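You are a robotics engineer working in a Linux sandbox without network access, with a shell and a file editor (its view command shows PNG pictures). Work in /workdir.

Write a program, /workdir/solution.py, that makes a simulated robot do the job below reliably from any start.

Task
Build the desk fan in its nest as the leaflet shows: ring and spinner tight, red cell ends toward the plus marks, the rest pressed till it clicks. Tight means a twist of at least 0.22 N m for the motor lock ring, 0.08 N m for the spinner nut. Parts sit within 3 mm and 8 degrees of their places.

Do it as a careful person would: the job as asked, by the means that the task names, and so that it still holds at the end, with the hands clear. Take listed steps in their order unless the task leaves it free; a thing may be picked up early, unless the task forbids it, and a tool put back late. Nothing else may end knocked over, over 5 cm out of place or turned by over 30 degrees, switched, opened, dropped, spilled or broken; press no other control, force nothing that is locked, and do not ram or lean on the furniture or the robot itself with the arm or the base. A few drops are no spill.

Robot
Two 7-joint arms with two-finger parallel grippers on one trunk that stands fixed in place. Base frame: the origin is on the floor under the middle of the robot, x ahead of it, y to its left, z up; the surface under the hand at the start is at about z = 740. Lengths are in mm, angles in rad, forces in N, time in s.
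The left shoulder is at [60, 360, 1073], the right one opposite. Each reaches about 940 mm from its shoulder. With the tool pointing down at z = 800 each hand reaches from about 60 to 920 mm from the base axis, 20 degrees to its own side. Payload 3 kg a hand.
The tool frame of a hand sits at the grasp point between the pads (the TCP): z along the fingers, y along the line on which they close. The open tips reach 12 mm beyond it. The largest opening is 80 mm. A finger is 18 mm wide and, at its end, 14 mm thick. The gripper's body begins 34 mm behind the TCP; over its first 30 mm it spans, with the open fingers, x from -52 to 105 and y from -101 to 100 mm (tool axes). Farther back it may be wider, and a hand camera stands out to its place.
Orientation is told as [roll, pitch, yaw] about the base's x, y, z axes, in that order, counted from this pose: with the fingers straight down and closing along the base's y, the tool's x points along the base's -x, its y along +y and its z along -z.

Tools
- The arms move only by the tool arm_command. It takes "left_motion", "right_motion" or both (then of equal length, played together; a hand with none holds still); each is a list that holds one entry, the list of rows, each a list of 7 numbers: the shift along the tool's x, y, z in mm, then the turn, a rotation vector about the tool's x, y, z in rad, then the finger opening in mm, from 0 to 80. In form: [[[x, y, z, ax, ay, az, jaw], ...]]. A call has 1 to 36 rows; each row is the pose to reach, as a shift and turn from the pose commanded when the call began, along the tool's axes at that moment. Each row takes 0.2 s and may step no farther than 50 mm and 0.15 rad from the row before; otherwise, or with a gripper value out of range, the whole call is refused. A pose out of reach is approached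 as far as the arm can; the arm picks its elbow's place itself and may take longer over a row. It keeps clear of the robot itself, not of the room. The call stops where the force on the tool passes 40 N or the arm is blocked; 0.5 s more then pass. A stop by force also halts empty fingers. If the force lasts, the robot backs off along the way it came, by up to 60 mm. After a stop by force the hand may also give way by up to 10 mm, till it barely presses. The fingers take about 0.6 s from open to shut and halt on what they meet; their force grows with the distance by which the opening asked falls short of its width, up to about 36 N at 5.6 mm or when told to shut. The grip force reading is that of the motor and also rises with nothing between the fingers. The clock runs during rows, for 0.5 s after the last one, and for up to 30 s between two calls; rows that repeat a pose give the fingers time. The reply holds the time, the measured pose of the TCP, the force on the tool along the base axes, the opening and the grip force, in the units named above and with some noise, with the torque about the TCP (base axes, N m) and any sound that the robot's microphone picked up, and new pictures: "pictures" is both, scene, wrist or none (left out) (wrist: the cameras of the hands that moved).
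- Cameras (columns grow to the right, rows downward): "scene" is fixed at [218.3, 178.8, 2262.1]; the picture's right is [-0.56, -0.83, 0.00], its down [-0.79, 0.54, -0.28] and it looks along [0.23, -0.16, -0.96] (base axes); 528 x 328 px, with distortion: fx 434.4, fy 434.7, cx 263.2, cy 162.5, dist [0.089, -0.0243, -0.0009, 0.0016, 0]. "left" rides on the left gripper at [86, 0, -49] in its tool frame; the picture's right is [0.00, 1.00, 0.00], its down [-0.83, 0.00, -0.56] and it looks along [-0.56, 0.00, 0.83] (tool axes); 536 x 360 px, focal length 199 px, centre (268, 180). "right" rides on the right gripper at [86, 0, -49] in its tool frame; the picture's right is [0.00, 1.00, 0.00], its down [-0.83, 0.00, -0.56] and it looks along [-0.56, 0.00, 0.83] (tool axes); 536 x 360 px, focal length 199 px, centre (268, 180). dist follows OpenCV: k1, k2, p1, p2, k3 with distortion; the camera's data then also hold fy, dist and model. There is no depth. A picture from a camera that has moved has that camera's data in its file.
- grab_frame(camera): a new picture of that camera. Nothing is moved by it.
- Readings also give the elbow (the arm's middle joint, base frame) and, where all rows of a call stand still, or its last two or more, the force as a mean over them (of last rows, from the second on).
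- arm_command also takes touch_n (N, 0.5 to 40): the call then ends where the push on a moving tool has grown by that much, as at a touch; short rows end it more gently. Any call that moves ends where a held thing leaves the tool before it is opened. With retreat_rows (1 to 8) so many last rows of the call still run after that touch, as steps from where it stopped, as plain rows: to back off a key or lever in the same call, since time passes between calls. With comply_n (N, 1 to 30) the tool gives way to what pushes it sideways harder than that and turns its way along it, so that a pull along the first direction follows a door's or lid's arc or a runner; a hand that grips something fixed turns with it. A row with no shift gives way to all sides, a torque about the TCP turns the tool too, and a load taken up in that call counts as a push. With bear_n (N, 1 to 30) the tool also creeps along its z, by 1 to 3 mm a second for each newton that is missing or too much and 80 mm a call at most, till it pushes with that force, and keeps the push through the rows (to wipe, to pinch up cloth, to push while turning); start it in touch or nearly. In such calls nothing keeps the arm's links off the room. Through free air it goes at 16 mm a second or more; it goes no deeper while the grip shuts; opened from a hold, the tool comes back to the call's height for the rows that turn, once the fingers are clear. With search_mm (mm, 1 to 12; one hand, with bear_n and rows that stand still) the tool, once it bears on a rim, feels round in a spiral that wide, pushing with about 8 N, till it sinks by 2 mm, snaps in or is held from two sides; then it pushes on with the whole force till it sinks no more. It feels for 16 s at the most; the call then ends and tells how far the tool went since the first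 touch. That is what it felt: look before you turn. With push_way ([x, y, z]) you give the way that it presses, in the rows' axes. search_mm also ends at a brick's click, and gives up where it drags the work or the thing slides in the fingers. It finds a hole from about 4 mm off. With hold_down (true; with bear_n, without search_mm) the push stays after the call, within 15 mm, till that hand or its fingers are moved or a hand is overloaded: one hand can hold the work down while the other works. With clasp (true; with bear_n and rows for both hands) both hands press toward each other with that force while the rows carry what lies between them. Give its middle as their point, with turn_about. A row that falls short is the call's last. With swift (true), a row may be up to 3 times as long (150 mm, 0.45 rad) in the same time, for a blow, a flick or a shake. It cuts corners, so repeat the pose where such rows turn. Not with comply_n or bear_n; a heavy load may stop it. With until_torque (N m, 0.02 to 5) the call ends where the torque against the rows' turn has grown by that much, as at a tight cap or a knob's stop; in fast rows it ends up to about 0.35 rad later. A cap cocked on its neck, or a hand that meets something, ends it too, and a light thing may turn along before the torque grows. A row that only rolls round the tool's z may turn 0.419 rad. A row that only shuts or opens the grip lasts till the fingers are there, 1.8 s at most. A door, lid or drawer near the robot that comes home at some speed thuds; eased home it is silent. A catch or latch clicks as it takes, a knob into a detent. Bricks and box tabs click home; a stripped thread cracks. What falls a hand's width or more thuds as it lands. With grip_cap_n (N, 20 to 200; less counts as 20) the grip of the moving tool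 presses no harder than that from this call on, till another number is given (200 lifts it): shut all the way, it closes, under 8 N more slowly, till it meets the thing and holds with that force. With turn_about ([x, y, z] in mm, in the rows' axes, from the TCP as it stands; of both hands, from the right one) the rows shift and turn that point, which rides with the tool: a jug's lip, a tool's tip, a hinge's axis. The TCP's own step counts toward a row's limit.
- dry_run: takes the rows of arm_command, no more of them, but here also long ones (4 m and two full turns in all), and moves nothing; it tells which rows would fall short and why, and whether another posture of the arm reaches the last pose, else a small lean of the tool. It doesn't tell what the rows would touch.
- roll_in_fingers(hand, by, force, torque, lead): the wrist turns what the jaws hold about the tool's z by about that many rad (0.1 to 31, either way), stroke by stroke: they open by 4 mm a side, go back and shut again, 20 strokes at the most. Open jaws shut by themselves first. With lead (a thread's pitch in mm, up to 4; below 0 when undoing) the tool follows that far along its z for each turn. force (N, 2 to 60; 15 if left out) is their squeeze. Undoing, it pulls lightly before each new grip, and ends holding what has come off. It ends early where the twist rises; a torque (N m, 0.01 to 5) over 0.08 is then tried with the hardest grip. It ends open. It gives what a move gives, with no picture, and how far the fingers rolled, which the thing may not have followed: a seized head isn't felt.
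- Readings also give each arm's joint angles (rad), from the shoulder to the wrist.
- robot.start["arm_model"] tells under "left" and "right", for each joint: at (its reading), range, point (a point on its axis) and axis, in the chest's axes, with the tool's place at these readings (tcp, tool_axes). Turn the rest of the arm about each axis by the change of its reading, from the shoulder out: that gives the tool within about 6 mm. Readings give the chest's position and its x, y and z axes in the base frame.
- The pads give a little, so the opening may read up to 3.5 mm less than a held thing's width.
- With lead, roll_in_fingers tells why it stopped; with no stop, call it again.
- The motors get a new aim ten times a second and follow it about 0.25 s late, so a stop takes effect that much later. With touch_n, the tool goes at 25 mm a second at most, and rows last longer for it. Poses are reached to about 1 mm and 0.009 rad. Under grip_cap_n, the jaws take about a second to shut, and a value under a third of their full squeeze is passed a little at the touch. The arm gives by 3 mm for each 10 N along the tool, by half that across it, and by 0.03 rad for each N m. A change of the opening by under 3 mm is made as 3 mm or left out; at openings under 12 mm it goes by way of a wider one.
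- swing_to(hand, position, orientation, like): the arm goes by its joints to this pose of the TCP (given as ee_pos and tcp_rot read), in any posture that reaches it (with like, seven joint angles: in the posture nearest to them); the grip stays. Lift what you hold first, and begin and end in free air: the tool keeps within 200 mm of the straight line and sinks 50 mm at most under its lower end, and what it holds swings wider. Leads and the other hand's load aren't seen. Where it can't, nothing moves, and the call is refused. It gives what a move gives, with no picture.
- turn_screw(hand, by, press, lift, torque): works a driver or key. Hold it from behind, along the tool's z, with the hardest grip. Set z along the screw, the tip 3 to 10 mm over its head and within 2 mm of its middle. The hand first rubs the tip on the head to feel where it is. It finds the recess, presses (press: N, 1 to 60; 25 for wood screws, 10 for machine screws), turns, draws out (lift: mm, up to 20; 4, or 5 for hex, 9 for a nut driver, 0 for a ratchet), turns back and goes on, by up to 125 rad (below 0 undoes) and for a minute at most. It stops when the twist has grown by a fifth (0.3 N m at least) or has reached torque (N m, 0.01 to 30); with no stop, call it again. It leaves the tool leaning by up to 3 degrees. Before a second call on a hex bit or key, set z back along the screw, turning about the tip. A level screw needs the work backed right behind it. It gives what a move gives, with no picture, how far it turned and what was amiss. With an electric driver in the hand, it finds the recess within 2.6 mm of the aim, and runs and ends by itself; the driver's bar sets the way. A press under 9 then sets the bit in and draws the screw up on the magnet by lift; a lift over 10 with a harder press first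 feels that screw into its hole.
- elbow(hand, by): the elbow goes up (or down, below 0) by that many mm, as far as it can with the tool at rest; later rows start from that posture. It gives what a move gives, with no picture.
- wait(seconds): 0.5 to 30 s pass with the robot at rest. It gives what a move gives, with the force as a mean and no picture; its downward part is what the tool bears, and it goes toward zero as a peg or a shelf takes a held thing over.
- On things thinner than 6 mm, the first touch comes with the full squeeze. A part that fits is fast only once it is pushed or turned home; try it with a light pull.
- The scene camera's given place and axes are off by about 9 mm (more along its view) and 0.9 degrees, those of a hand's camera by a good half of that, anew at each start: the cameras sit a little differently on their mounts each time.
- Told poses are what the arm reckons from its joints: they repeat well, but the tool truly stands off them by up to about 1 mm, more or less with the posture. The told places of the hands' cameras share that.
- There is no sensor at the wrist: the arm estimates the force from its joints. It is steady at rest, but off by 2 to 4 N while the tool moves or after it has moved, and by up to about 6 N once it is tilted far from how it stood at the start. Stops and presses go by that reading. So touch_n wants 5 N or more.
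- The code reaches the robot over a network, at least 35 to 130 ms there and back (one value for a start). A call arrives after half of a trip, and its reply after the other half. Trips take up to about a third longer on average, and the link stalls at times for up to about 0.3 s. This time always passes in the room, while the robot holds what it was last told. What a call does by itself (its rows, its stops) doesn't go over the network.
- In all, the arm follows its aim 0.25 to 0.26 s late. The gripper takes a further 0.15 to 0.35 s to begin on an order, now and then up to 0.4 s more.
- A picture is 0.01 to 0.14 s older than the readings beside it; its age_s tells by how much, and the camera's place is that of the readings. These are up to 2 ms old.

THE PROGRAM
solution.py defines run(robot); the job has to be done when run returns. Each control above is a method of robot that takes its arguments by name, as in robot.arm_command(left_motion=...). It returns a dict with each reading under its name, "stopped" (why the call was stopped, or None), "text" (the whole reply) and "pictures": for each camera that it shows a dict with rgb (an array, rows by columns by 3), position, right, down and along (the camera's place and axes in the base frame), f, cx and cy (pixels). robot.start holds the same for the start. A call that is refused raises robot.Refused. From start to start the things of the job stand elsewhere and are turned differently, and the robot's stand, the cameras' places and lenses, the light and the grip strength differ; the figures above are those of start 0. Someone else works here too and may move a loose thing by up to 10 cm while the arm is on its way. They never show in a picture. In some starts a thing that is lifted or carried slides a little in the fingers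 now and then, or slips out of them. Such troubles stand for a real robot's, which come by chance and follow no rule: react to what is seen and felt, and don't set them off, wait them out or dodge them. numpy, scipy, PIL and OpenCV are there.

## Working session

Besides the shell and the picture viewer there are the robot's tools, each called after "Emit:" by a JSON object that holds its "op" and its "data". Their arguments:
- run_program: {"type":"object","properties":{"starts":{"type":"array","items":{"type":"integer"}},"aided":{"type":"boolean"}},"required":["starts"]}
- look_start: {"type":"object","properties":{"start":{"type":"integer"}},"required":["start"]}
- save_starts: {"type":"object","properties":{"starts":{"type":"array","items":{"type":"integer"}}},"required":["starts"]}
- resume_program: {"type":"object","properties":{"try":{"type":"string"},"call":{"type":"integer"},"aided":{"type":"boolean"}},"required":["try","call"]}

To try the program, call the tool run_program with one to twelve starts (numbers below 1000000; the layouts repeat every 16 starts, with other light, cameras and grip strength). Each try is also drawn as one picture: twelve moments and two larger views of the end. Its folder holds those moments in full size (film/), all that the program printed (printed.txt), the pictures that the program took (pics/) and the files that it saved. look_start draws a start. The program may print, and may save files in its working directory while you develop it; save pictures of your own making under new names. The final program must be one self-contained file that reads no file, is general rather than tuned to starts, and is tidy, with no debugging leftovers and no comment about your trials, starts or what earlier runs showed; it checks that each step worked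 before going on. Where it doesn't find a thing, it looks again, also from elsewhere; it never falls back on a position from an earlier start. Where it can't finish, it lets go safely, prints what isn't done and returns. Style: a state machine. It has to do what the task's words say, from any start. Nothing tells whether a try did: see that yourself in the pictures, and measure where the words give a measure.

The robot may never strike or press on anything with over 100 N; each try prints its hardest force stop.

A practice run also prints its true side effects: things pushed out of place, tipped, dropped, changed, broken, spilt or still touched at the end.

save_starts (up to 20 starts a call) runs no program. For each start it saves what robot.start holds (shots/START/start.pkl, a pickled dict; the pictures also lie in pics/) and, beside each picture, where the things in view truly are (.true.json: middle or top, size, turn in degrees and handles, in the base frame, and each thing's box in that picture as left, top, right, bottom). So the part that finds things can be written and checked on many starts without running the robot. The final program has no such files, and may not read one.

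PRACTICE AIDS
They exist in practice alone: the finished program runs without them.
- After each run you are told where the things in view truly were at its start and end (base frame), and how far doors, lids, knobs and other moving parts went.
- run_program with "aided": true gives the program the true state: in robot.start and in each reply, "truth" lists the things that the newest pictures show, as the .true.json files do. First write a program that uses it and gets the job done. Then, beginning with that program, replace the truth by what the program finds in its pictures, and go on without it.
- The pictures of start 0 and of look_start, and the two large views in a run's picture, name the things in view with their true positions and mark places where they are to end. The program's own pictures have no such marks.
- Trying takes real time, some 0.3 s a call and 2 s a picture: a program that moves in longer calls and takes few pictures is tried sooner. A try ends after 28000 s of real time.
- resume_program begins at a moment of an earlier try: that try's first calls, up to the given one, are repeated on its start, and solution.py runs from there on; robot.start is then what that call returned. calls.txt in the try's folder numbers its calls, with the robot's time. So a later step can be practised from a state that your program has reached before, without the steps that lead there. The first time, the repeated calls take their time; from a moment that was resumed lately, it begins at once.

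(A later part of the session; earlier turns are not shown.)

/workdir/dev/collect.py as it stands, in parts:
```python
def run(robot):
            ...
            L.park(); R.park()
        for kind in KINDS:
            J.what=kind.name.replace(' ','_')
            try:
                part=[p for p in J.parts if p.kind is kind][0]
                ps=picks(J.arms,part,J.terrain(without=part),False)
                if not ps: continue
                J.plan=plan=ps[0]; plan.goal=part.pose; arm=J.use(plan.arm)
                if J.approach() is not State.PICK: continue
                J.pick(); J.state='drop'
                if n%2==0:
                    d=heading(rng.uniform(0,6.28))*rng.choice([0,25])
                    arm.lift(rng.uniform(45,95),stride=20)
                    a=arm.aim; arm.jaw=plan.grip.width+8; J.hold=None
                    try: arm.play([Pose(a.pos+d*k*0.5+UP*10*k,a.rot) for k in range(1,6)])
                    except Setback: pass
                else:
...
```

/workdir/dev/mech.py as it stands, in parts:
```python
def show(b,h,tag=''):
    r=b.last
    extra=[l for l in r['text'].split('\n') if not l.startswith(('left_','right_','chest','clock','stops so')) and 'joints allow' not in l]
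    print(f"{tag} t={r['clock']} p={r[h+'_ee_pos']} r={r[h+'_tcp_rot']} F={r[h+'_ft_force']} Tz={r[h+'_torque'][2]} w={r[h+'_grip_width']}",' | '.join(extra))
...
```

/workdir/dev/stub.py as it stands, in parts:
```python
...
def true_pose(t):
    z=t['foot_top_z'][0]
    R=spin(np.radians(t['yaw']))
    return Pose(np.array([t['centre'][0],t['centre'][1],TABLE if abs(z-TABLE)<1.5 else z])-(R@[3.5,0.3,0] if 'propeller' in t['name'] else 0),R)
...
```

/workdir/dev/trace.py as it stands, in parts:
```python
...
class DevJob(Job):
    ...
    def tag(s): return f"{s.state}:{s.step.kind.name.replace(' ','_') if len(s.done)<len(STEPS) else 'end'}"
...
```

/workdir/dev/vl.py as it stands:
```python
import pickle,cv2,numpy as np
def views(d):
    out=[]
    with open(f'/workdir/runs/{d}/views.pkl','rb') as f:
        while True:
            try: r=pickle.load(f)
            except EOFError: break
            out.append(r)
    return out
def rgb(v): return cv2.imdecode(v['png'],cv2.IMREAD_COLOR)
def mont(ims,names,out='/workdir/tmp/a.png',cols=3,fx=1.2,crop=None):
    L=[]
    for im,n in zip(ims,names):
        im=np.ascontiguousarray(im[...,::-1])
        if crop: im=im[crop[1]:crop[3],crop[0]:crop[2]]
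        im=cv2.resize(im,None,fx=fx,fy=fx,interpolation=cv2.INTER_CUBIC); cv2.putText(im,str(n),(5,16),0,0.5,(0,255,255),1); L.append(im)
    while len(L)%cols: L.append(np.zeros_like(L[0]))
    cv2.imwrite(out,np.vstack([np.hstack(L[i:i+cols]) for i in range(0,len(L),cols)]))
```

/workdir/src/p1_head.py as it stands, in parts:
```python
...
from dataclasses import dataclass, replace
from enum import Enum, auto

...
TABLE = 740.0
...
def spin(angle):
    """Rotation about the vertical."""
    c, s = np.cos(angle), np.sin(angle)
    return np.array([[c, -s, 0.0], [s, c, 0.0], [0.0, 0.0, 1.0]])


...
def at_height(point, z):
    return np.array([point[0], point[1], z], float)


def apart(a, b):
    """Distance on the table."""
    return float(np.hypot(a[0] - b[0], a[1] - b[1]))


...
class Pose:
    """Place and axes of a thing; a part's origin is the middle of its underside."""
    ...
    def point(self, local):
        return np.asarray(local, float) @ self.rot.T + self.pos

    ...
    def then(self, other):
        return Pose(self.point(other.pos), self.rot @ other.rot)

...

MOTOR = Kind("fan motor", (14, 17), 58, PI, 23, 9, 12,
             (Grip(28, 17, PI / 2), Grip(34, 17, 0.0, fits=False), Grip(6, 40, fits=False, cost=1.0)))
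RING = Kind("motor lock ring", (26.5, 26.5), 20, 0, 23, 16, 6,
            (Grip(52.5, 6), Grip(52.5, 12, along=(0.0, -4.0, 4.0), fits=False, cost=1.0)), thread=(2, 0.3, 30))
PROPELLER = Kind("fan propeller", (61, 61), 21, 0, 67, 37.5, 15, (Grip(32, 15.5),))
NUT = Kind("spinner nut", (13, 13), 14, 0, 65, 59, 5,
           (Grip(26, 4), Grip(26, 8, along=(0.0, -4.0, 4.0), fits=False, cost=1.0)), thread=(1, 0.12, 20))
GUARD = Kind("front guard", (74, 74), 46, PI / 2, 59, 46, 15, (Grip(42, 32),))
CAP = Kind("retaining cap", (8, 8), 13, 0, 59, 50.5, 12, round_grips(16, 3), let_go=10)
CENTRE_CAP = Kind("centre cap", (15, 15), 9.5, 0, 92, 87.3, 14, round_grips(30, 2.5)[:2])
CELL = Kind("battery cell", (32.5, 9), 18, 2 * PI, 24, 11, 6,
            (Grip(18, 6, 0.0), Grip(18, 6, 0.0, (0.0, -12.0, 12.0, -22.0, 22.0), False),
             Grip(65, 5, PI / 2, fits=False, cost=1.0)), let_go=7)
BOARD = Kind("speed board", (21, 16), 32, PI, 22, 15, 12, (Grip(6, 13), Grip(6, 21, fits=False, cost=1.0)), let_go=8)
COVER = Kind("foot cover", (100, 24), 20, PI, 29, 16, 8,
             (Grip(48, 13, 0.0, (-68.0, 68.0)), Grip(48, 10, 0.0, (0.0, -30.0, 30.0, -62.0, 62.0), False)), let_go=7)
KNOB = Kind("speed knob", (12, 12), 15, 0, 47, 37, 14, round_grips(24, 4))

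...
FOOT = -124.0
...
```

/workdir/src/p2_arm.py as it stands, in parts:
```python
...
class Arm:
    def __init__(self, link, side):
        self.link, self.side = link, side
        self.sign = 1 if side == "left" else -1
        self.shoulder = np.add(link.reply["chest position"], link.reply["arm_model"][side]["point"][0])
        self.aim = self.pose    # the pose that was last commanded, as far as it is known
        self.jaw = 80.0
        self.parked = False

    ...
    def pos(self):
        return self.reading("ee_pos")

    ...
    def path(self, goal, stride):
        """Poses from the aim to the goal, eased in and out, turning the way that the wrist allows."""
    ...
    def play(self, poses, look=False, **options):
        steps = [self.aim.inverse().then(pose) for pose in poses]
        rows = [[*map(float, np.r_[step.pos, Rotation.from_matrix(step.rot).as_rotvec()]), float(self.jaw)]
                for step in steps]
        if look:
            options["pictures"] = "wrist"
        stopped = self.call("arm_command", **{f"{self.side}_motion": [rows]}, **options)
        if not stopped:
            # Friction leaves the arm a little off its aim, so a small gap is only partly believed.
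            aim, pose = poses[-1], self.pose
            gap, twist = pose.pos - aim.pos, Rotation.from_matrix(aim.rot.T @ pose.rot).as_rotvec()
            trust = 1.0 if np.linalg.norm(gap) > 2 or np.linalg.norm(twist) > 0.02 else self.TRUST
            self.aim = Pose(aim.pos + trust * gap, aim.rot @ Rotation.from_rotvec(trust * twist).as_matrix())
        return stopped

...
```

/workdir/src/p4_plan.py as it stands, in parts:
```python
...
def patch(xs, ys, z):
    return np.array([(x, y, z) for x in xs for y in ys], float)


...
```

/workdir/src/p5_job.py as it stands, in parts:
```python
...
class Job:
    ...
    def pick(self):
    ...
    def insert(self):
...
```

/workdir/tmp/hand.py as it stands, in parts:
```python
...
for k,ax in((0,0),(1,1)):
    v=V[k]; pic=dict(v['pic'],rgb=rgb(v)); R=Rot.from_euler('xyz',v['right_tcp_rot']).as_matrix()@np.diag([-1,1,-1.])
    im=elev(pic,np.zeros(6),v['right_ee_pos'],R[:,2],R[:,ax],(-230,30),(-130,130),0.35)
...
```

View /workdir/tmp/a.png

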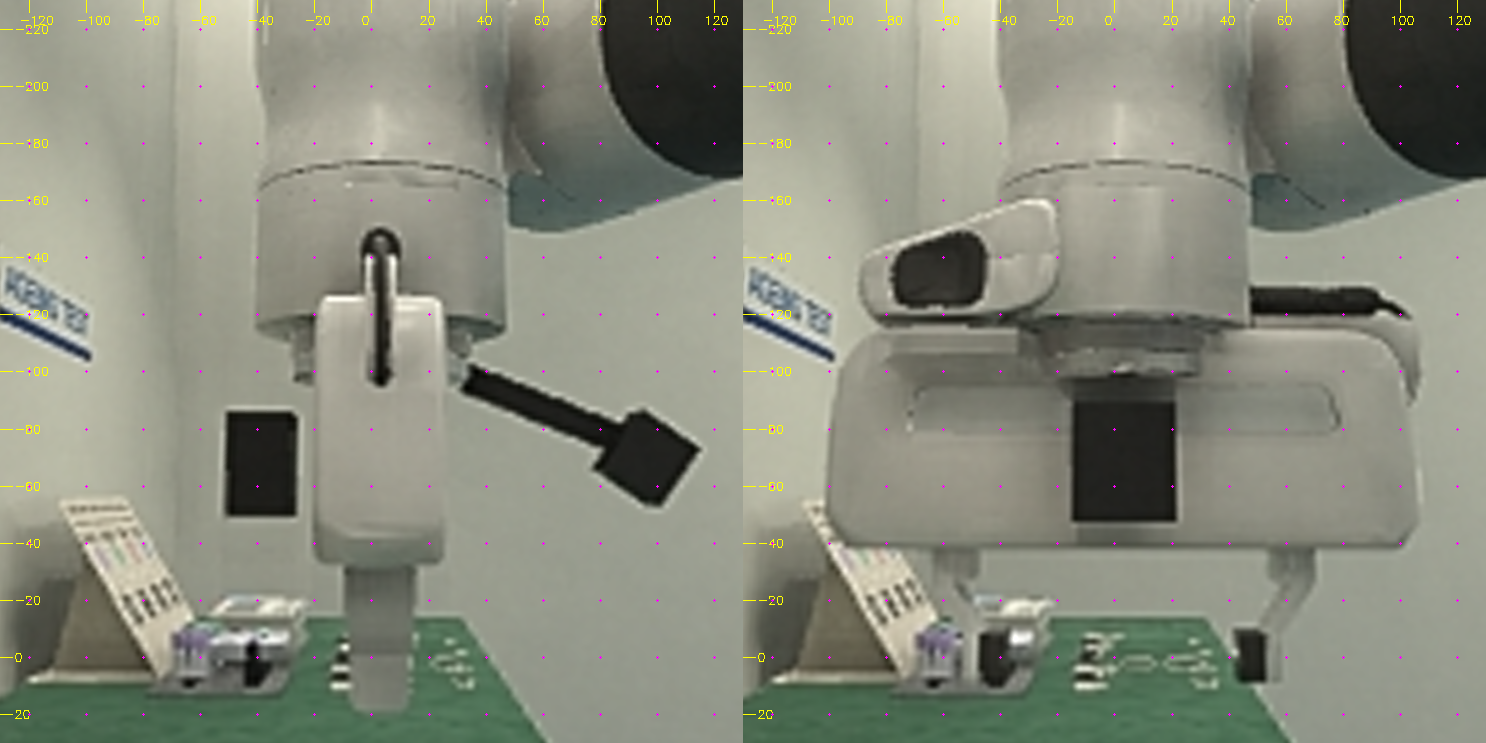

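View /workdir/tmp/b.png

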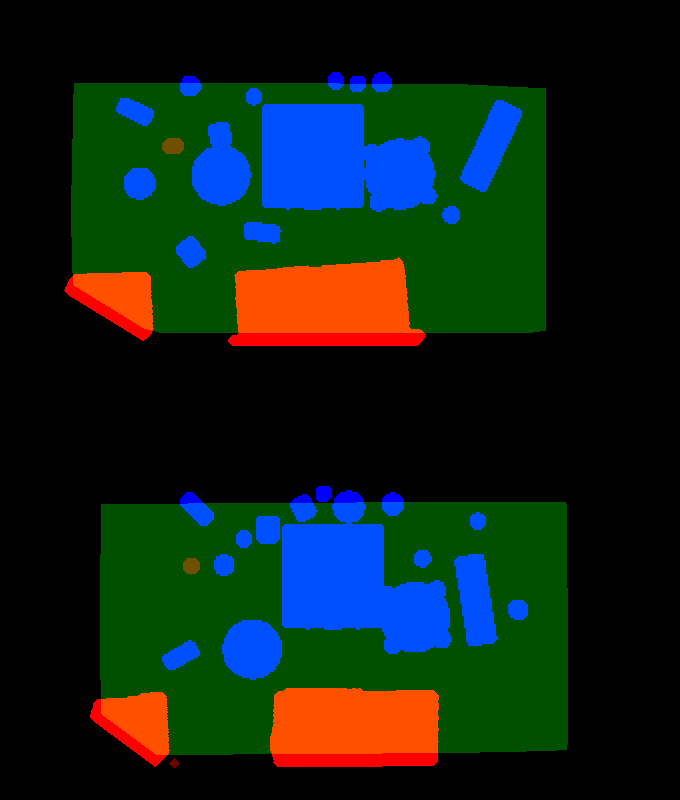

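```bash
cd /workdir && cat > src/p6_view.py <<'E'
# ---------------------------------------------------------------------------------------------
# Pictures
# ---------------------------------------------------------------------------------------------

def sample(image, pixels):
    """The image's values at these pixels; beyond its border they repeat."""
    flat = np.asarray(pixels, np.float32).reshape(-1, pixels.shape[-2], 2)
    values = cv2.remap(image, flat, None, cv2.INTER_LINEAR, borderMode=cv2.BORDER_REPLICATE)
    return values.reshape(pixels.shape[:-1] + image.shape[2:])


def blur(image, sigma):
    return cv2.GaussianBlur(image, (0, 0), sigma)


def summit(values, index):
    """Where, to a fraction of a step, a row of values peaks beside this index."""
    if not 0 < index < len(values) - 1:
        return float(index)
    before, top, after = values[index - 1:index + 2]
    return index + float(np.clip(0.5 * (before - after) / min(before - 2 * top + after, -1e-9), -0.5, 0.5))


class View:
    """A picture from a hand's camera."""

    def __init__(self, arm):
        picture = arm.link.reply["pictures"][arm.side]
        self.arm, self.tool, self.opening = arm, arm.pose, arm.opening
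        self.rgb = picture["rgb"].astype(np.float32)
        self.focal, self.centre = picture["f"], np.array([picture["cx"], picture["cy"]])
        axes = np.column_stack([picture[name] for name in ("right", "down", "along")])
        self.told = Pose(np.array(picture["position"], float), Rotation.from_matrix(axes).as_matrix())
        self.open = self.unmasked()

    @property
    def camera(self):
        return self.told.then(self.arm.mount)

    def project(self, points, camera=None):
        local = (camera or self.camera).local(points)
        return self.centre + self.focal * local[..., :2] / np.maximum(local[..., 2:], 1)

    def cast(self, pixels, z):
        """The points at this height that the pixels show."""
        camera = self.camera
        rays = np.insert((np.asarray(pixels) - self.centre) / self.focal, 2, 1, axis=-1) @ camera.rot.T
        return camera.pos + rays * (z - camera.pos[2]) / np.minimum(rays[..., 2:], -1e-3)

    def unmasked(self):
        """The pixels that the hand's own fingers leave free."""
        mask = np.zeros(self.rgb.shape[:2], np.uint8)
        mask[2:-10, 2:-2] = 1
        for piece, side in product(FINGER_PIECES, (1, -1)):
            corners = self.project(self.tool.point((piece + [0, self.opening / 2, 0]) * [1, side, 1]))
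            cv2.fillConvexPoly(mask, cv2.convexHull(np.clip(corners, -2000, 2000).astype(np.int32)), 0)
        return mask

    def shows(self, pixels):
        column, row = np.moveaxis(np.rint(np.clip(pixels, 0, np.array(self.open.shape[::-1]) - 1)).astype(int), -1, 0)
        return self.open[row, column] > 0

    @cached_property
    def channels(self):
        """Redness, yellowness and darkness, for finding the fan's marks."""
        red, green, blue = np.log(np.moveaxis(self.rgb, -1, 0) + 12)
        return {"red": red - green, "yellow": (red + green) / 2 - blue, "dark": -green}


FINGER_PIECES = (np.vstack([patch((-10, 10), (0, 16), 13), patch((-10, 10), (0, 19), -12)]),
                 np.vstack([patch((-11, 11), (7, 19), -8), patch((-13, 13), (12, 31), -24),
                            patch((-14, 14), (10, 31), -40)]))


# ---------------------------------------------------------------------------------------------
# The fan's marks
# ---------------------------------------------------------------------------------------------

@dataclass(frozen=True)
class Mark:
    """Paint or metal that lies flat in the fan's body."""
    point: tuple
    channel: str
    bars: tuple             # the half sizes of the rectangles that it is made of, and their offset in y

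    def template(self, grain, reach=9):
        x, y = np.mgrid[-reach:reach + grain / 2:grain, -reach:reach + grain / 2:grain]
        cover = [np.clip((a - abs(x)) / grain + 0.5, 0, 1) * np.clip((b - abs(y - at)) / grain + 0.5, 0, 1)
                 for a, b, at in self.bars]
        return blur(np.max(cover, axis=0).astype(np.float32), 0.6 / grain)


PLUS_MARKS = tuple(Mark((FOOT, y, 8.8), "red", ((5.5, 1.2, 0), (1.2, 5.5, 0))) for y in (-73, 45))
MINUS_MARKS = tuple(Mark((FOOT, y, 8.8), "dark", ((5.5, 1.2, 0),)) for y in (-45, 73))
PADS = Mark((0, 0, 8.8), "yellow", ((2.5, 2, -6), (2.5, 2, 6)))
MARKS = (*PLUS_MARKS, *MINUS_MARKS, PADS)


def spot_mark(view, fan, mark, within):
    """The pixel at which a mark shows within so many mm of its place, and how well it matches."""
    grain, reach = 0.4, 9.2
    steps = np.arange(-round((reach + within) / grain), round((reach + within) / grain) + 1) * grain
    pixels = view.project(fan.point(mark.point + patch(steps, steps, 0)))
    flat = sample(view.channels[mark.channel], pixels.reshape(len(steps), len(steps), 2))
    match = cv2.matchTemplate(flat, mark.template(grain, reach), cv2.TM_CCOEFF_NORMED)
    row, column = np.unravel_index(match.argmax(), match.shape)
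    shift = np.array([summit(match[:, column], row), summit(match[row], column)]) - (len(match) - 1) / 2
    found = mark.point + np.r_[shift * grain, 0]
    whole = view.shows(view.project(fan.point(found + patch((-7, 0, 7), (-7, 0, 7), 0)))).all()
    return view.project(fan.point(found)), match.max() * whole


def find_fan(views):
    """The body's rough pose, from two plus marks that have their minus marks beside them."""
    best, best_match = None, 0.5
    first, second = (np.array(mark.point) for mark in PLUS_MARKS)
    for view in views:
        red = blur(view.channels["red"], 1.3) - blur(view.channels["red"], 4)
        pale = blur(view.rgb.min(axis=2), 5) > 1.6 * np.median(view.rgb.min(axis=2))
        peaks = (red == ndimage.maximum_filter(red, 9)) & (red > 0.03) & pale & (view.open > 0)
        points = view.cast(np.argwhere(peaks)[:, ::-1], TABLE + first[2])
        for a, b in permutations(points, 2):
            if abs(apart(a, b) - apart(first, second)) < 8 and apart(a, view.camera.pos) < 300:
                rot = spin(np.arctan2(a[0] - b[0], b[1] - a[1]))
                fan = Pose((a + b - rot @ (first + second)) / 2, rot)
                match = min(spot_mark(view, fan, mark, 3)[1] for mark in PLUS_MARKS + MINUS_MARKS)
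                if match > best_match:
                    best, best_match = fan, match
    return best


def measure_marks(views, fan, marks, within, calibrate=False):
    """The body's pose from its marks, or None; it may also find how the camera sits on its mount."""
    arm = views[0].arm
    sightings = [(view, mark, pixel) for view, mark in product(views, marks)
                 for pixel, match in [spot_mark(view, fan, mark, within)] if match > 0.7]
    if len(sightings) < (8 if calibrate else 2):
        return None

    def unpack(values):
        mount = Pose(values[3:6], Rotation.from_rotvec(values[6:] / 500).as_matrix()) if calibrate else arm.mount
        return Pose(fan.pos + [values[0], values[1], 0], spin(values[2] / 200) @ fan.rot), mount

    def misses(values):
        body, mount = unpack(values)
        gaps = [view.project(body.point(mark.point), view.told.then(mount)) - pixel for view, mark, pixel in sightings]
        return np.r_[np.ravel(gaps), values / 40]

    result = least_squares(misses, np.zeros(9 if calibrate else 3), loss="soft_l1", f_scale=0.5)
    if np.median(abs(result.fun)) > 1.0:
        return None
    body, arm.mount = unpack(result.x)
    return body

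E
sed -i 's/^from enum import Enum, auto/from enum import Enum, auto\nfrom functools import cached_property\nfrom itertools import permutations, product/' src/p1_head.py
cat > dev/off.py <<'E'
"""offline harness"""
import sys,glob,os,pickle,time; sys.path.insert(0,'/workdir/dev')
from vl import views as _views, rgb as _rgb, mont
import types
def load(*files):
    m=types.ModuleType('S'); sys.modules['S']=m
    exec(compile(''.join(open('/workdir/src/'+f+'.py').read() for f in files),'S','exec'),m.__dict__); return m
S=load(*[os.path.basename(f)[:-3] for f in sorted(glob.glob('/workdir/src/p*.py')) if 'job' not in f])
np=S.np; cv2=S.cv2
class FakeLink: pass
def arms_for(d):
    l=FakeLink(); l.reply=pickle.load(open('/workdir/shots/0/start.pkl','rb'))
    A={h:S.Arm(l,h) for h in('left','right')}
    f=f'/workdir/runs/{d}/cal.pkl'; cal=pickle.load(open(f,'rb')) if os.path.exists(f) else {}
    for h,a in A.items(): a.mount=S.Pose(*cal[h]) if h in cal else S.Pose(np.zeros(3),np.eye(3))
    return A
def mk(rec,A):
    a=A[rec['hand']]; a.link.reply=dict(rec,pictures={rec['hand']:dict(rec['pic'],rgb=_rgb(rec))})
    v=S.View(a); v.tag=rec['tag']; v.truth=rec.get('truth',[]); v.rec=rec; return v
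def run_views(d,pick=lambda i,r:True):
    A=arms_for(d); return A,[mk(r,A) for i,r in enumerate(_views(d)) if pick(i,r)]
RUNS=[os.path.basename(os.path.dirname(f)) for f in sorted(glob.glob('/workdir/runs/*/views.pkl'))]
E
cat > tmp/t_cal.py <<'E'
import sys; sys.path.insert(0,'dev')
from off import *
for d in RUNS:
    f=f'runs/{d}/cal.pkl'
    if os.path.exists(f): os.remove(f)
    A,V=run_views(d,lambda i,r:i<24); t0=time.time()
    sv=[v for v in V if v.tag.startswith('survey')][:8]
    tb=[t for v in V for t in v.truth if t['name']=='desk fan body'][0]; H=np.array(tb['centre'][:2])+[37,0]
    fan=S.find_fan(sv); out=f"{d} rough {np.round(fan.pos[:2]-H,1)} {fan.yaw:.3f}"; cal={}
    for h,a in A.items():
        cv=[v for v in V if v.tag.startswith('calib') and v.arm is a]
        b=S.measure_marks(cv,fan,S.PLUS_MARKS,20,True)
        for w in (4,2): b=S.measure_marks(cv,b,S.MARKS,w,True)
        r=[(p-v.project(b.point(m.point)),q) for v in cv for m in S.MARKS for p,q in [S.spot_mark(v,b,m,2)] if q>0.7]
        out+=f"\n   {h[0]} n={len(cv)},{len(r)} rms={np.sqrt(np.mean([x[0]**2 for x in r])):.2f} q={np.mean([x[1] for x in r]):.2f} fan {np.round(b.pos[:2]-H,2)} {b.yaw:.4f} mount {np.round(a.mount.pos,1)} {np.round(S.Rotation.from_matrix(a.mount.rot).as_rotvec()*57.3,2)}"
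        cal[h]=(a.mount.pos,a.mount.rot); cal['fan'+h]=(b.pos,b.rot)
    pickle.dump(cal,open(f,'wb')); print(out,f'{time.time()-t0:.1f}s')
E
python3 tmp/t_cal.py
```

```text
011_start2 rough [ 0.8 -2.8] -0.001
   l n=7,30 rms=0.17 q=0.97 fan [-0.33 -1.05] -0.0009 mount [ 1.7 -3.8  2.2] [-0.13  0.03 -0.14]
   r n=6,27 rms=0.18 q=0.96 fan [-0.98 -0.6 ] 0.0017 mount [-4.  -0.  -0.5] [ 0.19 -0.06  0.4 ] 6.2s
011_start8 rough [-2.8  4.5] 0.013
   l n=7,30 rms=0.22 q=0.97 fan [ 0.17 -0.13] 0.0016 mount [ 2.4 -2.5 -3. ] [-0.82  0.45 -0.06]
   r n=6,27 rms=0.19 q=0.97 fan [ 0.15 -1.84] -0.0027 mount [-0.4 -1.1  2.6] [-0.02 -0.41  0.15] 6.4s
012_start0 rough [-1.6  2.1] 0.016
   l n=7,30 rms=0.23 q=0.98 fan [-0.49  0.84] 0.0036 mount [-2.2 -1.7  1.3] [-0.42  0.26  0.17]
   r n=6,26 rms=0.18 q=0.97 fan [-1.61  0.03] -0.0006 mount [  1.2   2.9 -11.2] [-0.61  0.18 -0.25] 5.3s
012_start1 rough [-5.   0.1] 0.000
   l n=7,27 rms=0.26 q=0.96 fan [ 1.03 -0.12] 0.0013 mount [-1.5  6.1 17.7] [-0.58  0.16 -0.69]
   r n=6,28 rms=0.17 q=0.96 fan [-0.2  -1.93] -0.0016 mount [-2.2  5.4 -1.3] [ 0.2  -0.25  0.13] 6.4s
012_start11 rough [-7.8  1.9] 0.001
   l n=7,28 rms=0.16 q=0.97 fan [-0.18  1.2 ] 0.0040 mount [-0.3 -2.3  6.5] [-1.01 -0.46 -0.4 ]
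   r n=6,26 rms=0.24 q=0.97 fan [0.71 0.82] 0.0005 mount [-1.   0.1  2.4] [-0.43 -0.74  0.76] 9.2s
012_start3 rough [ 3.2 -0.8] 0.003
   l n=6,27 rms=0.31 q=0.97 fan [ 0.44 -0.47] -0.0000 mount [ 4.2 -5.7  5.5] [0.42 0.73 0.25]
   r n=7,30 rms=0.15 q=0.97 fan [-0.47 -1.6 ] 0.0017 mount [-1.6 -1.2 -5.6] [ 0.1  -0.   -0.01] 5.1s
012_start5 rough [-0.6 -3.1] 0.000
   l n=7,30 rms=0.15 q=0.96 fan [0.67 0.5 ] 0.0031 mount [ 3.5 -1.1  0.9] [-0.05  0.33 -0.29]
   r n=5,22 rms=0.22 q=0.95 fan [-0.09 -1.53] 0.0000 mount [ 0.1  3.2 -1.2] [ 0.37  0.16 -0.23] 4.2s
012_start8 rough [-2.3  3.5] -0.001
   l n=7,30 rms=0.23 q=0.97 fan [ 0.34 -0.11] 0.0007 mount [ 2.6 -1.1 -2.6] [-0.36  0.41  0.02]
   r n=6,27 rms=0.16 q=0.97 fan [ 0.24 -1.64] -0.0008 mount [-0.5 -1.4  2.7] [-0.16 -0.41  0.07] 5.6s
013_start10 rough [-8.6 -7.2] -0.002
   l n=6,26 rms=0.22 q=0.95 fan [-0.4  0.1] 0.0001 mount [0.7 1.5 9. ] [-0.38  0.46  0.55]
   r n=6,26 rms=0.15 q=0.96 fan [0.8  1.93] 0.0026 mount [-4.6  5.  -0.1] [-0.09  0.02 -0.13] 6.9s
013_start12 rough [0.5 0.2] -0.003
   l n=7,29 rms=0.15 q=0.97 fan [-0.58 -0.41] 0.0003 mount [5.4 6.1 1.9] [-0.14 -0.21 -0.34]
   r n=6,27 rms=0.26 q=0.94 fan [-0.66 -0.75] -0.0007 mount [1.7 3.5 0.7] [ 0.4  -0.27 -0.54] 8.6s
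013_start13 rough [4.  5.5] 0.013
   l n=7,30 rms=0.17 q=0.98 fan [-0.32  1.57] 0.0047 mount [5.3 2.4 1. ] [-0.14  0.13 -0.71]
   r n=5,21 rms=0.28 q=0.95 fan [0.41 1.26] 0.0023 mount [-6.7 -2.5 -3.9] [0.42 0.22 0.29] 4.4s
013_start14 rough [ 1.2 -7. ] -0.012
   l n=7,30 rms=0.19 q=0.96 fan [0.   0.48] 0.0050 mount [-3.1  1.1 -7.9] [ 0.11  0.65 -0.27]
   r n=6,26 rms=0.25 q=0.96 fan [-0.98 -0.83] -0.0006 mount [ 4.3 -3.2  8.4] [ 0.25  0.58 -0.37] 5.9s
013_start15 rough [-4.7 -1.1] -0.012
   l n=7,30 rms=0.18 q=0.97 fan [ 0.33 -0.9 ] -0.0024 mount [-0.5 -1.2  4.1] [-0.57 -0.03 -0.39]
   r n=6,26 rms=0.16 q=0.97 fan [-0.4  -1.22] 0.0009 mount [ 1.8 -1.9 -1.9] [-0.1   0.31 -0.36] 11.7s
013_start2 rough [ 1.3 -4.2] -0.009
   l n=7,30 rms=0.15 q=0.97 fan [-0.21 -0.89] -0.0004 mount [ 1.5 -3.7  2.2] [-0.12  0.11 -0.15]
   r n=6,27 rms=0.22 q=0.96 fan [-0.81 -1.05] -0.0018 mount [-4.3 -0.  -0.3] [ 0.25 -0.06  0.61] 7.6s
013_start4 rough [8.3 3.4] -0.009
   l n=6,26 rms=0.16 q=0.97 fan [0.37 0.67] -0.0014 mount [-3.7 -4.6 -9.6] [-0.32  0.43 -0.01]
   r n=6,25 rms=0.26 q=0.97 fan [1.01 1.02] 0.0024 mount [ 4.3  1.7 10.6] [ 0.05 -0.02 -0.23] 10.4s
013_start6 rough [ 1.7 -5.5] 0.015
   l n=7,30 rms=0.16 q=0.95 fan [0.01 0.48] 0.0002 mount [-2.6 -6.5 -6.3] [-0.03  0.26  0.72]
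   r n=6,26 rms=0.12 q=0.96 fan [1.18 1.  ] 0.0017 mount [  3.7  -0.7 -12.8] [ 0.05 -0.39  0.32] 8.5s
013_start7 rough [-5.7  1.3] 0.012
   l n=7,28 rms=0.19 q=0.96 fan [-0.76  0.34] 0.0026 mount [0.2 2.5 5.6] [ 0.26 -0.16  0.39]
   r n=5,19 rms=0.16 q=0.97 fan [0.23 0.97] -0.0003 mount [-0.8  1.8  9.6] [-0.39  0.24  0.12] 7.3s
013_start9 rough [-0.7 -1.1] -0.001
   l n=7,29 rms=0.19 q=0.97 fan [ 0.43 -0.79] -0.0042 mount [-1.1 -1.1  8.4] [-0.08  0.23  0.18]
   r n=6,26 rms=0.11 q=0.96 fan [ 0.98 -1.01] -0.0016 mount [ 3.9 -0.7  1.6] [-0.29 -0.6  -0.48] 8.5s
```

```bash
cd /workdir && cat > tmp/t_delta.py <<'E'
import sys; sys.path.insert(0,'dev')
from off import *
for d in [r for r in RUNS if r[:3] in('011','012')]:
    R=_v=__import__('vl').views(d); cal=pickle.load(open(f'runs/{d}/cal.pkl','rb'))
    tb=[t for v in R[:24] for t in v['truth'] if t['name']=='desk fan body'][0]; H=np.array(tb['centre'][:2])+[37,0]
    for h in('left','right'):
        A=[];b=[]
        for v in R:
            st,name=v['tag'].split(':'); name=name.replace('_',' ')
            if st!='insert' or v['hand']!=h or 'prop' in name or 'cell' in name or 'board' in name: continue
            p=np.array(v[h+'_ee_pos']); c=[t for t in v['truth'] if t['name']==name]
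            t=min(c,key=lambda t:np.linalg.norm(t['centre']-p)); y=v[h+'_tcp_rot'][2]; n=np.array([-np.sin(y),np.cos(y)])
            A.append(n); b.append(n@(p[:2]-t['centre'][:2]))
        if len(A)>2:
            x=np.linalg.lstsq(np.array(A),np.array(b),rcond=None)[0]; f=cal['fan'+h][0][:2]-H
            print(d,h[0],len(A),'told-true',np.round(x,2),'fan meas-true',np.round(f,2),'resid if fan used',np.round(np.array(b)-np.array(A)@f,1))
E
python3 tmp/t_delta.py
```

```text
011_start8 l 4 told-true [-0.05 -0.21] fan meas-true [ 0.17 -0.13] resid if fan used [-0.5 -0.  -0.4 -0. ]
012_start0 l 8 told-true [0.05 0.22] fan meas-true [-0.49  0.84] resid if fan used [ 0.4  0.5  0.6  0.   0.9  0.6  0.4 -0.6]
012_start0 r 3 told-true [-0.81 -0.23] fan meas-true [-1.61  0.03] resid if fan used [-0.  -1.  -0.1]
012_start1 l 7 told-true [0.87 0.07] fan meas-true [ 1.03 -0.12] resid if fan used [-0.1 -0.5 -0.2 -0.5 -0.2  0.5  0.1]
012_start1 r 4 told-true [ 0.1 -0.4] fan meas-true [-0.2  -1.93] resid if fan used [ 1.7 -0.2 -0.6 -1. ]
012_start11 r 3 told-true [-0.65  1.2 ] fan meas-true [0.71 0.82] resid if fan used [0.4 1.5 1.4]
012_start3 l 5 told-true [0.21 1.03] fan meas-true [ 0.44 -0.47] resid if fan used [ 0.4 -1.4  0.7 -0.4  1.4]
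012_start3 r 6 told-true [ 0.85 -0.39] fan meas-true [-0.47 -1.6 ] resid if fan used [ 1.2 -0.4 -0.8 -2.  -0.5 -1.2]
012_start8 l 9 told-true [ 0.   -0.03] fan meas-true [ 0.34 -0.11] resid if fan used [ 0.2 -0.3 -0.5 -0.6 -0.2 -0.3 -0.6  0.4  0.2]
```

```bash
cd /workdir && cat > tmp/t_col.py <<'E'
import sys; sys.path.insert(0,'dev')
from off import *
def disc(r,z,r0=0): return np.array([(q*np.cos(a),q*np.sin(a),z) for q in np.linspace(r0,r,3) for a in np.arange(0,6.2,0.6)])
P={'spinner nut':[('nut',disc(8,14))],'retaining cap':[('cap',disc(4,13))],'motor lock ring':[('ring',disc(22,20,14))],
 'speed knob':[('knob',disc(7,15))],'centre cap':[('white',disc(4,9.5)),('tealring',disc(9.5,9.5,9))],'foot cover':[('pink',S.patch((-80,-50,50,80),(-12,0,12),20))],
 'front guard':[('pink',disc(17,40,9))],'fan propeller':[('sky',disc(12,21,7)-[3.5,0,0])],'fan motor':[('motor',S.patch((-9,9),(-7,0,7),25))],
 'battery cell':[('blue',S.patch((-20,-10,0,10),(-2,2),17.5)),('red',S.patch((26,28),(-2,2),17.5))],'speed board':[('pot',S.patch((-5,5),(-5,5),11)),('pcb',S.patch((-3,3),(-13,13),2))]}
rows=[]
for d in RUNS:
    A,V=run_views(d,lambda i,r:i<8 or r['tag'].startswith('approach'))
    cal=pickle.load(open(f'runs/{d}/cal.pkl','rb')); fan=S.Pose(*cal['fanleft'])
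    for k,v in enumerate(V):
        def add(name,pts):
            px=v.project(pts); ok=v.shows(px)
            if ok.mean()>0.7:
                for c in S.sample(v.rgb,px[ok]): rows.append((d,v.arm.side,k,name,*c))
        for t in v.truth:
            if t['tilt']>3 or t['foot_top_z'][0]>741 or t['name'] not in P or S.apart(t['centre'],v.camera.pos)>(260 if k<8 else 120): continue
            pose=S.Pose(S.at_height(t['centre'],740),S.spin(np.radians(t['yaw'])))
            for n,p in P[t['name']]: add(n,pose.point(p))
            if 'cap' in t['name'] or 'nut' in t['name'] or 'knob' in t['name']: add('table',pose.point(disc(30,0,24)))
        if k<8 and S.apart(fan.pos,v.camera.pos)<260: add('plate',fan.point(S.patch((-75,-60),(-100,100),6)))
        add('finger',v.tool.point(np.array([(12,s*(40+y),z) for s in(1,-1) for y,z in((18,-20),(20,-26),(21,-32))],float)))
pickle.dump(rows,open('tmp/col.pkl','wb'))
E
python3 tmp/t_col.py; cat > tmp/t_col2.py <<'E'
import pickle,numpy as np,cv2
rows=pickle.load(open('tmp/col.pkl','rb'))
key=np.array([r[0]+r[1][0] for r in rows]); name=np.array([r[3] for r in rows]); C=np.array([r[4:] for r in rows]); K=np.array([r[2] for r in rows])
L=np.log(C+4); U=L[:,0]-L[:,1]; W=L[:,2]-L[:,1]
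for k in sorted(set(key))[::2]:
    print(k,*[f"{n}:({np.median(U[m]):.2f},{np.median(W[m]):.2f},{np.median(C[m,1]):.0f})" for n in('table','plate','finger','white','knob','cap') for m in [(key==k)&(name==n)] if m.any()])
im=np.zeros((900,900,3),np.uint8)+255
col=dict(table=(0,130,0),nut=(0,140,255),cap=(0,0,0),ring=(90,90,90),knob=(200,200,0),white=(220,200,220),pink=(200,120,255),sky=(255,200,120),motor=(150,190,190),blue=(255,0,0),red=(0,0,255),pot=(130,0,60),pcb=(0,255,0))
for k in set(key):
    m=(key==k)&(name=='plate')
    if not m.any(): continue
    u0,w0=np.median(U[m]),np.median(W[m]); U[key==k]-=u0; W[key==k]-=w0
for i in np.random.permutation(len(U))[:60000]:
    if name[i] in col: cv2.circle(im,(int(500+U[i]*250),int(450-W[i]*250)),1,col[name[i]],-1)
for t in np.arange(-2,2,0.5):
    cv2.putText(im,f'{t}',(int(500+t*250),890),0,0.4,(0,0,0)); cv2.putText(im,f'{t}',(2,int(450-t*250)),0,0.4,(0,0,0)); cv2.line(im,(int(500+t*250),0),(int(500+t*250),880),(200,200,200)); cv2.line(im,(30,int(450-t*250)),(900,int(450-t*250)),(200,200,200))
cv2.imwrite('tmp/a.png',im)
for n in col: m=name==n; print(n,np.round(np.percentile(U[m],[2,10,50,90,98]),2),np.round(np.percentile(W[m],[2,10,50,90,98]),2),np.round(np.percentile(C[m].max(1),[2,10,50,90,98])))
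E
python3 tmp/t_col2.py
```

```text
011_start2l table:(-0.59,-0.29,79) plate:(-0.01,-0.06,151) white:(0.02,-0.05,186) knob:(-0.92,-0.12,150) cap:(-0.01,-0.06,68)
011_start8l table:(-0.58,-0.20,93) plate:(-0.02,0.02,163) white:(0.01,0.02,225) knob:(-0.92,-0.04,171) cap:(-0.01,0.02,77)
012_start0l table:(-0.66,-0.20,107) plate:(-0.05,0.02,209) white:(-0.00,0.01,251) knob:(-0.80,-0.04,178) cap:(-0.06,0.03,94)
012_start11l table:(-0.65,-0.17,88) plate:(-0.07,0.05,173) white:(-0.04,0.05,207) knob:(-1.04,-0.01,143) cap:(-0.09,0.06,75)
012_start1l table:(-0.74,-0.17,67) plate:(-0.09,0.05,117) white:(-0.05,0.05,182) knob:(-1.09,-0.00,109) cap:(-0.09,0.07,58)
012_start3l table:(-0.69,-0.13,97) plate:(-0.08,0.09,185) white:(-0.02,0.00,254) knob:(-0.99,0.03,180) cap:(-0.08,0.10,85)
012_start5l table:(-0.70,-0.16,99) plate:(-0.10,0.05,169) white:(-0.06,0.05,223) knob:(-0.96,-0.00,166) cap:(-0.11,0.07,81)
012_start8l table:(-0.62,-0.21,88) plate:(-0.02,0.01,165) white:(0.01,0.02,209) knob:(-0.92,-0.04,166) cap:(-0.02,0.03,70)
013_start10l table:(-0.61,-0.22,86) plate:(-0.02,0.00,167) white:(0.01,-0.00,198) knob:(-0.97,-0.06,119) cap:(-0.02,0.01,74)
013_start12l table:(-0.70,-0.16,76) plate:(-0.08,0.06,176) white:(-0.05,0.06,190) knob:(-0.92,-0.00,135) cap:(-0.08,0.06,72)
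013_start13l table:(-0.54,-0.21,118) plate:(0.01,-0.00,230) white:(-0.00,-0.00,254) knob:(-0.78,-0.05,212) cap:(0.01,0.01,112)
013_start14l table:(-0.72,-0.14,100) plate:(-0.11,0.06,232) white:(-0.07,0.05,232) knob:(-1.02,0.02,175) cap:(-0.13,0.08,84)
013_start15l table:(-0.70,-0.14,106) plate:(-0.12,0.05,233) white:(-0.06,0.00,254) knob:(-1.06,0.01,194) cap:(-0.14,0.08,91)
013_start2l table:(-0.65,-0.30,75) plate:(-0.01,-0.06,152) white:(0.02,-0.05,183) knob:(-0.91,-0.12,145) cap:(-0.01,-0.05,62)
013_start4l table:(-0.59,-0.25,74) plate:(-0.01,-0.02,137) white:(0.02,-0.01,196) knob:(-0.57,-0.07,149) cap:(-0.00,-0.02,56)
013_start6l table:(-0.69,-0.13,94) plate:(-0.13,0.07,194) white:(-0.09,0.03,248) knob:(-0.65,0.03,185) cap:(-0.14,0.08,84)
013_start7l table:(-0.68,-0.19,84) plate:(-0.09,0.03,166) white:(-0.06,0.03,204) knob:(-1.04,-0.02,119) cap:(-0.10,0.04,70)
013_start9l table:(-0.61,-0.16,94) plate:(-0.05,0.04,177) white:(-0.01,0.01,253) knob:(-0.73,-0.00,184) cap:(-0.05,0.06,80)
table [-0.9  -0.79 -0.59 -0.45 -0.16] [-0.27 -0.25 -0.21 -0.18 -0.06] [ 55.  66.  88. 113. 133.]
nut [0.34 0.45 0.58 0.63 0.65] [-1.07 -0.98 -0.77 -0.4  -0.3 ] [137. 162. 205. 250. 255.]
cap [-0.12 -0.05 -0.01  0.02  0.04] [-0.04 -0.01  0.01  0.03  0.05] [ 49.  57.  82. 116. 141.]
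ring [-0.11 -0.06 -0.01  0.01  0.02] [-0.03 -0.    0.01  0.04  0.09] [ 43.  51.  75.  95. 102.]
knob [-1.13 -1.04 -0.88 -0.56 -0.37] [-0.07 -0.06 -0.05 -0.04 -0.03] [ 94. 113. 154. 198. 222.]
white [-0.01  0.01  0.03  0.06  0.11] [-0.09 -0.05 -0.    0.01  0.02] [142. 175. 221. 255. 255.]
pink [0.23 0.3  0.36 0.4  0.43] [0.05 0.07 0.08 0.1  0.11] [132. 161. 209. 250. 255.]
sky [-0.49 -0.47 -0.43 -0.38 -0.32] [0.01 0.04 0.06 0.07 0.08] [134. 148. 191. 231. 246.]
motor [-0.03 -0.01  0.02  0.05  0.06] [-0.12 -0.09 -0.06 -0.04 -0.01] [ 72. 105. 170. 240. 255.]
blue [-1.39 -1.26 -0.93 -0.59 -0.42] [0.32 0.42 0.55 0.62 0.64] [154. 181. 219. 252. 255.]
red [0.59 0.8  1.1  1.34 1.45] [-0.05 -0.01  0.04  0.26  0.41] [121. 142. 174. 217. 238.]
pot [-0.92 -0.64 -0.48 -0.24 -0.04] [-0.13  0.01  0.35  0.48  0.51] [ 56.  76. 116. 151. 170.]
pcb [-1.64 -1.21 -0.76 -0.32 -0.16] [-0.5  -0.46 -0.37 -0.04  0.38] [ 58.  70.  98. 132. 150.]
```

View /workdir/tmp/a.png

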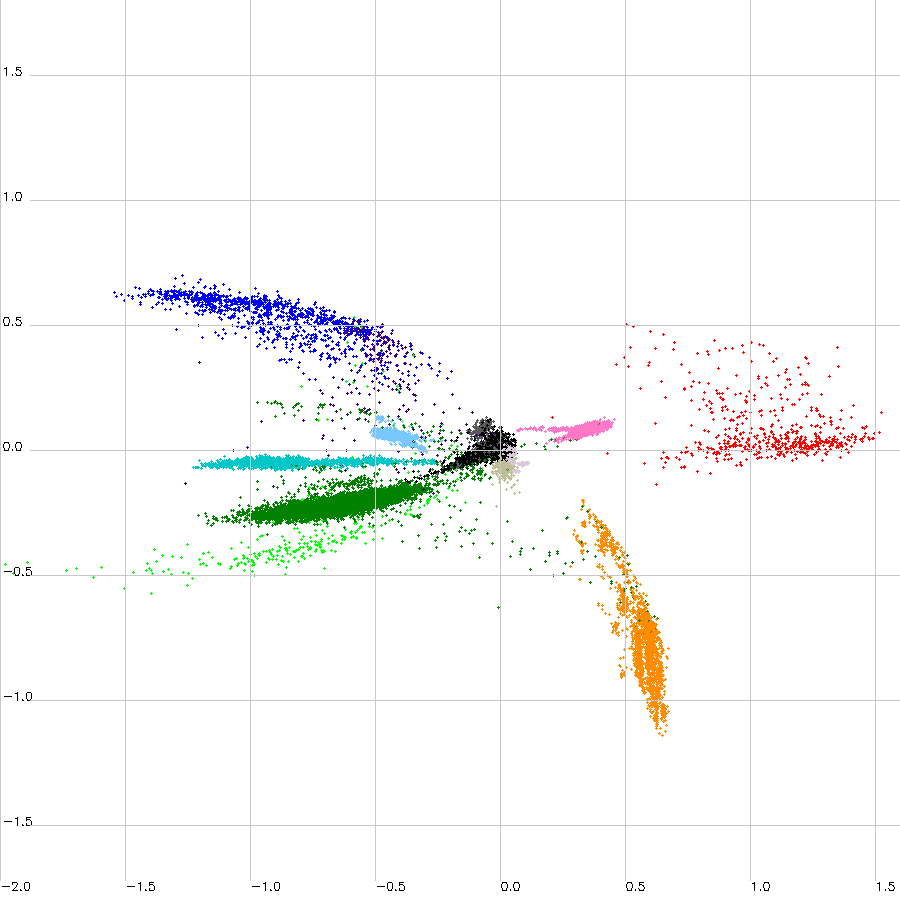

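```bash
cd /workdir && python3 - <<'E'
s=open('src/p6_view.py').read()
s=s.replace('''class View:
''','''class Colour(Enum):
    """Ranges of log(red / green), of log(blue / green), and of brightness as a multiple of the table's."""
    GREEN = (-1.8, -0.27), (-0.6, -0.115), (0, 2.2)
    TEAL = (-1.8, -0.3), (-0.115, -0.005), (0, 9)
    SKY = (-0.8, -0.25), (-0.005, 0.18), (0.5, 9)
    BLUE = (-2.5, -0.15), (0.25, 2), (0, 9)
    PINK = (0.17, 0.68), (-0.08, 0.22), (0, 9)
    RED = (0.68, 3), (-0.2, 0.7), (0, 9)
    ORANGE = (0.3, 1.5), (-3, -0.2), (0, 9)
    GOLD = (-0.22, 0.3), (-3, -0.2), (0, 9)
    DARK = (-0.27, 0.17), (-0.2, 0.25), (0, 1.45)
    PALE = (-0.25, 0.17), (-0.2, 0.2), (1.45, 9)


class View:
''')
s=s.replace('''    @cached_property
    def channels''','''    @cached_property
    def tones(self):
        """Each pixel in the terms of Colour."""
        smooth = blur(self.rgb, 0.7) / self.arm.white
        logs = np.log(smooth + 4)
        red, blue = logs[..., 0] - logs[..., 1], logs[..., 2] - logs[..., 1]
        table = smooth[(red < -0.35) & (blue < -0.14) & (self.open > 0), 1]
        return red, blue, smooth.max(axis=2) / (np.median(table) if len(table) > 500 else 85)

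    def mask(self, colours):
        """1 for the pixels that have one of these colours."""
        if colours not in self.masks:
            self.masks[colours] = np.any([
                np.all([(low <= tone) & (tone < high) for tone, (low, high) in zip(self.tones, colour.value)], axis=0)
                for colour in colours], axis=0).astype(np.float32)
        return self.masks[colours]

    @cached_property
    def channels''')
s=s.replace("        self.open = self.unmasked()\n","        self.open = self.unmasked()\n        self.masks = {}\n")
s+='''
def white_of(views, fan):
    """The tint in which a camera shows the grey nest plate."""
    shades = []
    for view in views:
        pixels = view.project(fan.point(patch(np.arange(-84, 50, 6), (-108, -100, -92, 92, 100, 108), 6)))
        shades += list(sample(view.rgb, pixels)[view.shows(pixels)])
    shades = np.array([shade for shade in shades if shade.max() < 245]) + 1
    return np.median(shades / shades[:, 1:2], axis=0).astype(np.float32)

'''
open('src/p6_view.py','w').write(s)
s=open('dev/off.py').read()
s=s.replace("    return A\n","    for h,a in A.items(): a.white=cal.get('white'+h,np.ones(3,np.float32))\n    return A\n",1)
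s+='''
PAL=dict(GREEN=(0,90,0),TEAL=(0,255,230),SKY=(130,190,255),BLUE=(0,0,255),PINK=(255,140,200),RED=(255,0,0),ORANGE=(255,140,0),GOLD=(255,255,0),DARK=(70,70,70),PALE=(255,255,255))
def labels(v):
    im=np.zeros(v.rgb.shape,np.uint8); im[:]=(120,0,120)
    for c in S.Colour: im[v.mask((c,))>0]=PAL[c.name]
    im[v.open==0]//=2
    return im
'''
open('dev/off.py','w').write(s)
E
cat > tmp/t_white.py <<'E'
import sys; sys.path.insert(0,'dev')
from off import *
for d in RUNS:
    A,V=run_views(d,lambda i,r:r['tag'].startswith('calib')); f=f'runs/{d}/cal.pkl'; cal=pickle.load(open(f,'rb'))
    for h,a in A.items(): cal['white'+h]=S.white_of([v for v in V if v.arm is a],S.Pose(*cal['fan'+h]))
    pickle.dump(cal,open(f,'wb'))
ims=[];N=[]
for d,I in (('012_start1',(2,5)),('013_start13',(3,6)),('013_start4',(3,6))):
    A,V=run_views(d,lambda i,r:i in I)
    for v in V: ims+= [v.rgb.astype(np.uint8),labels(v)]; N+=[d,'']
mont(ims,N,'tmp/a.png',cols=4,fx=0.95)
E
python3 tmp/t_white.py
```

```text
(no output)
```

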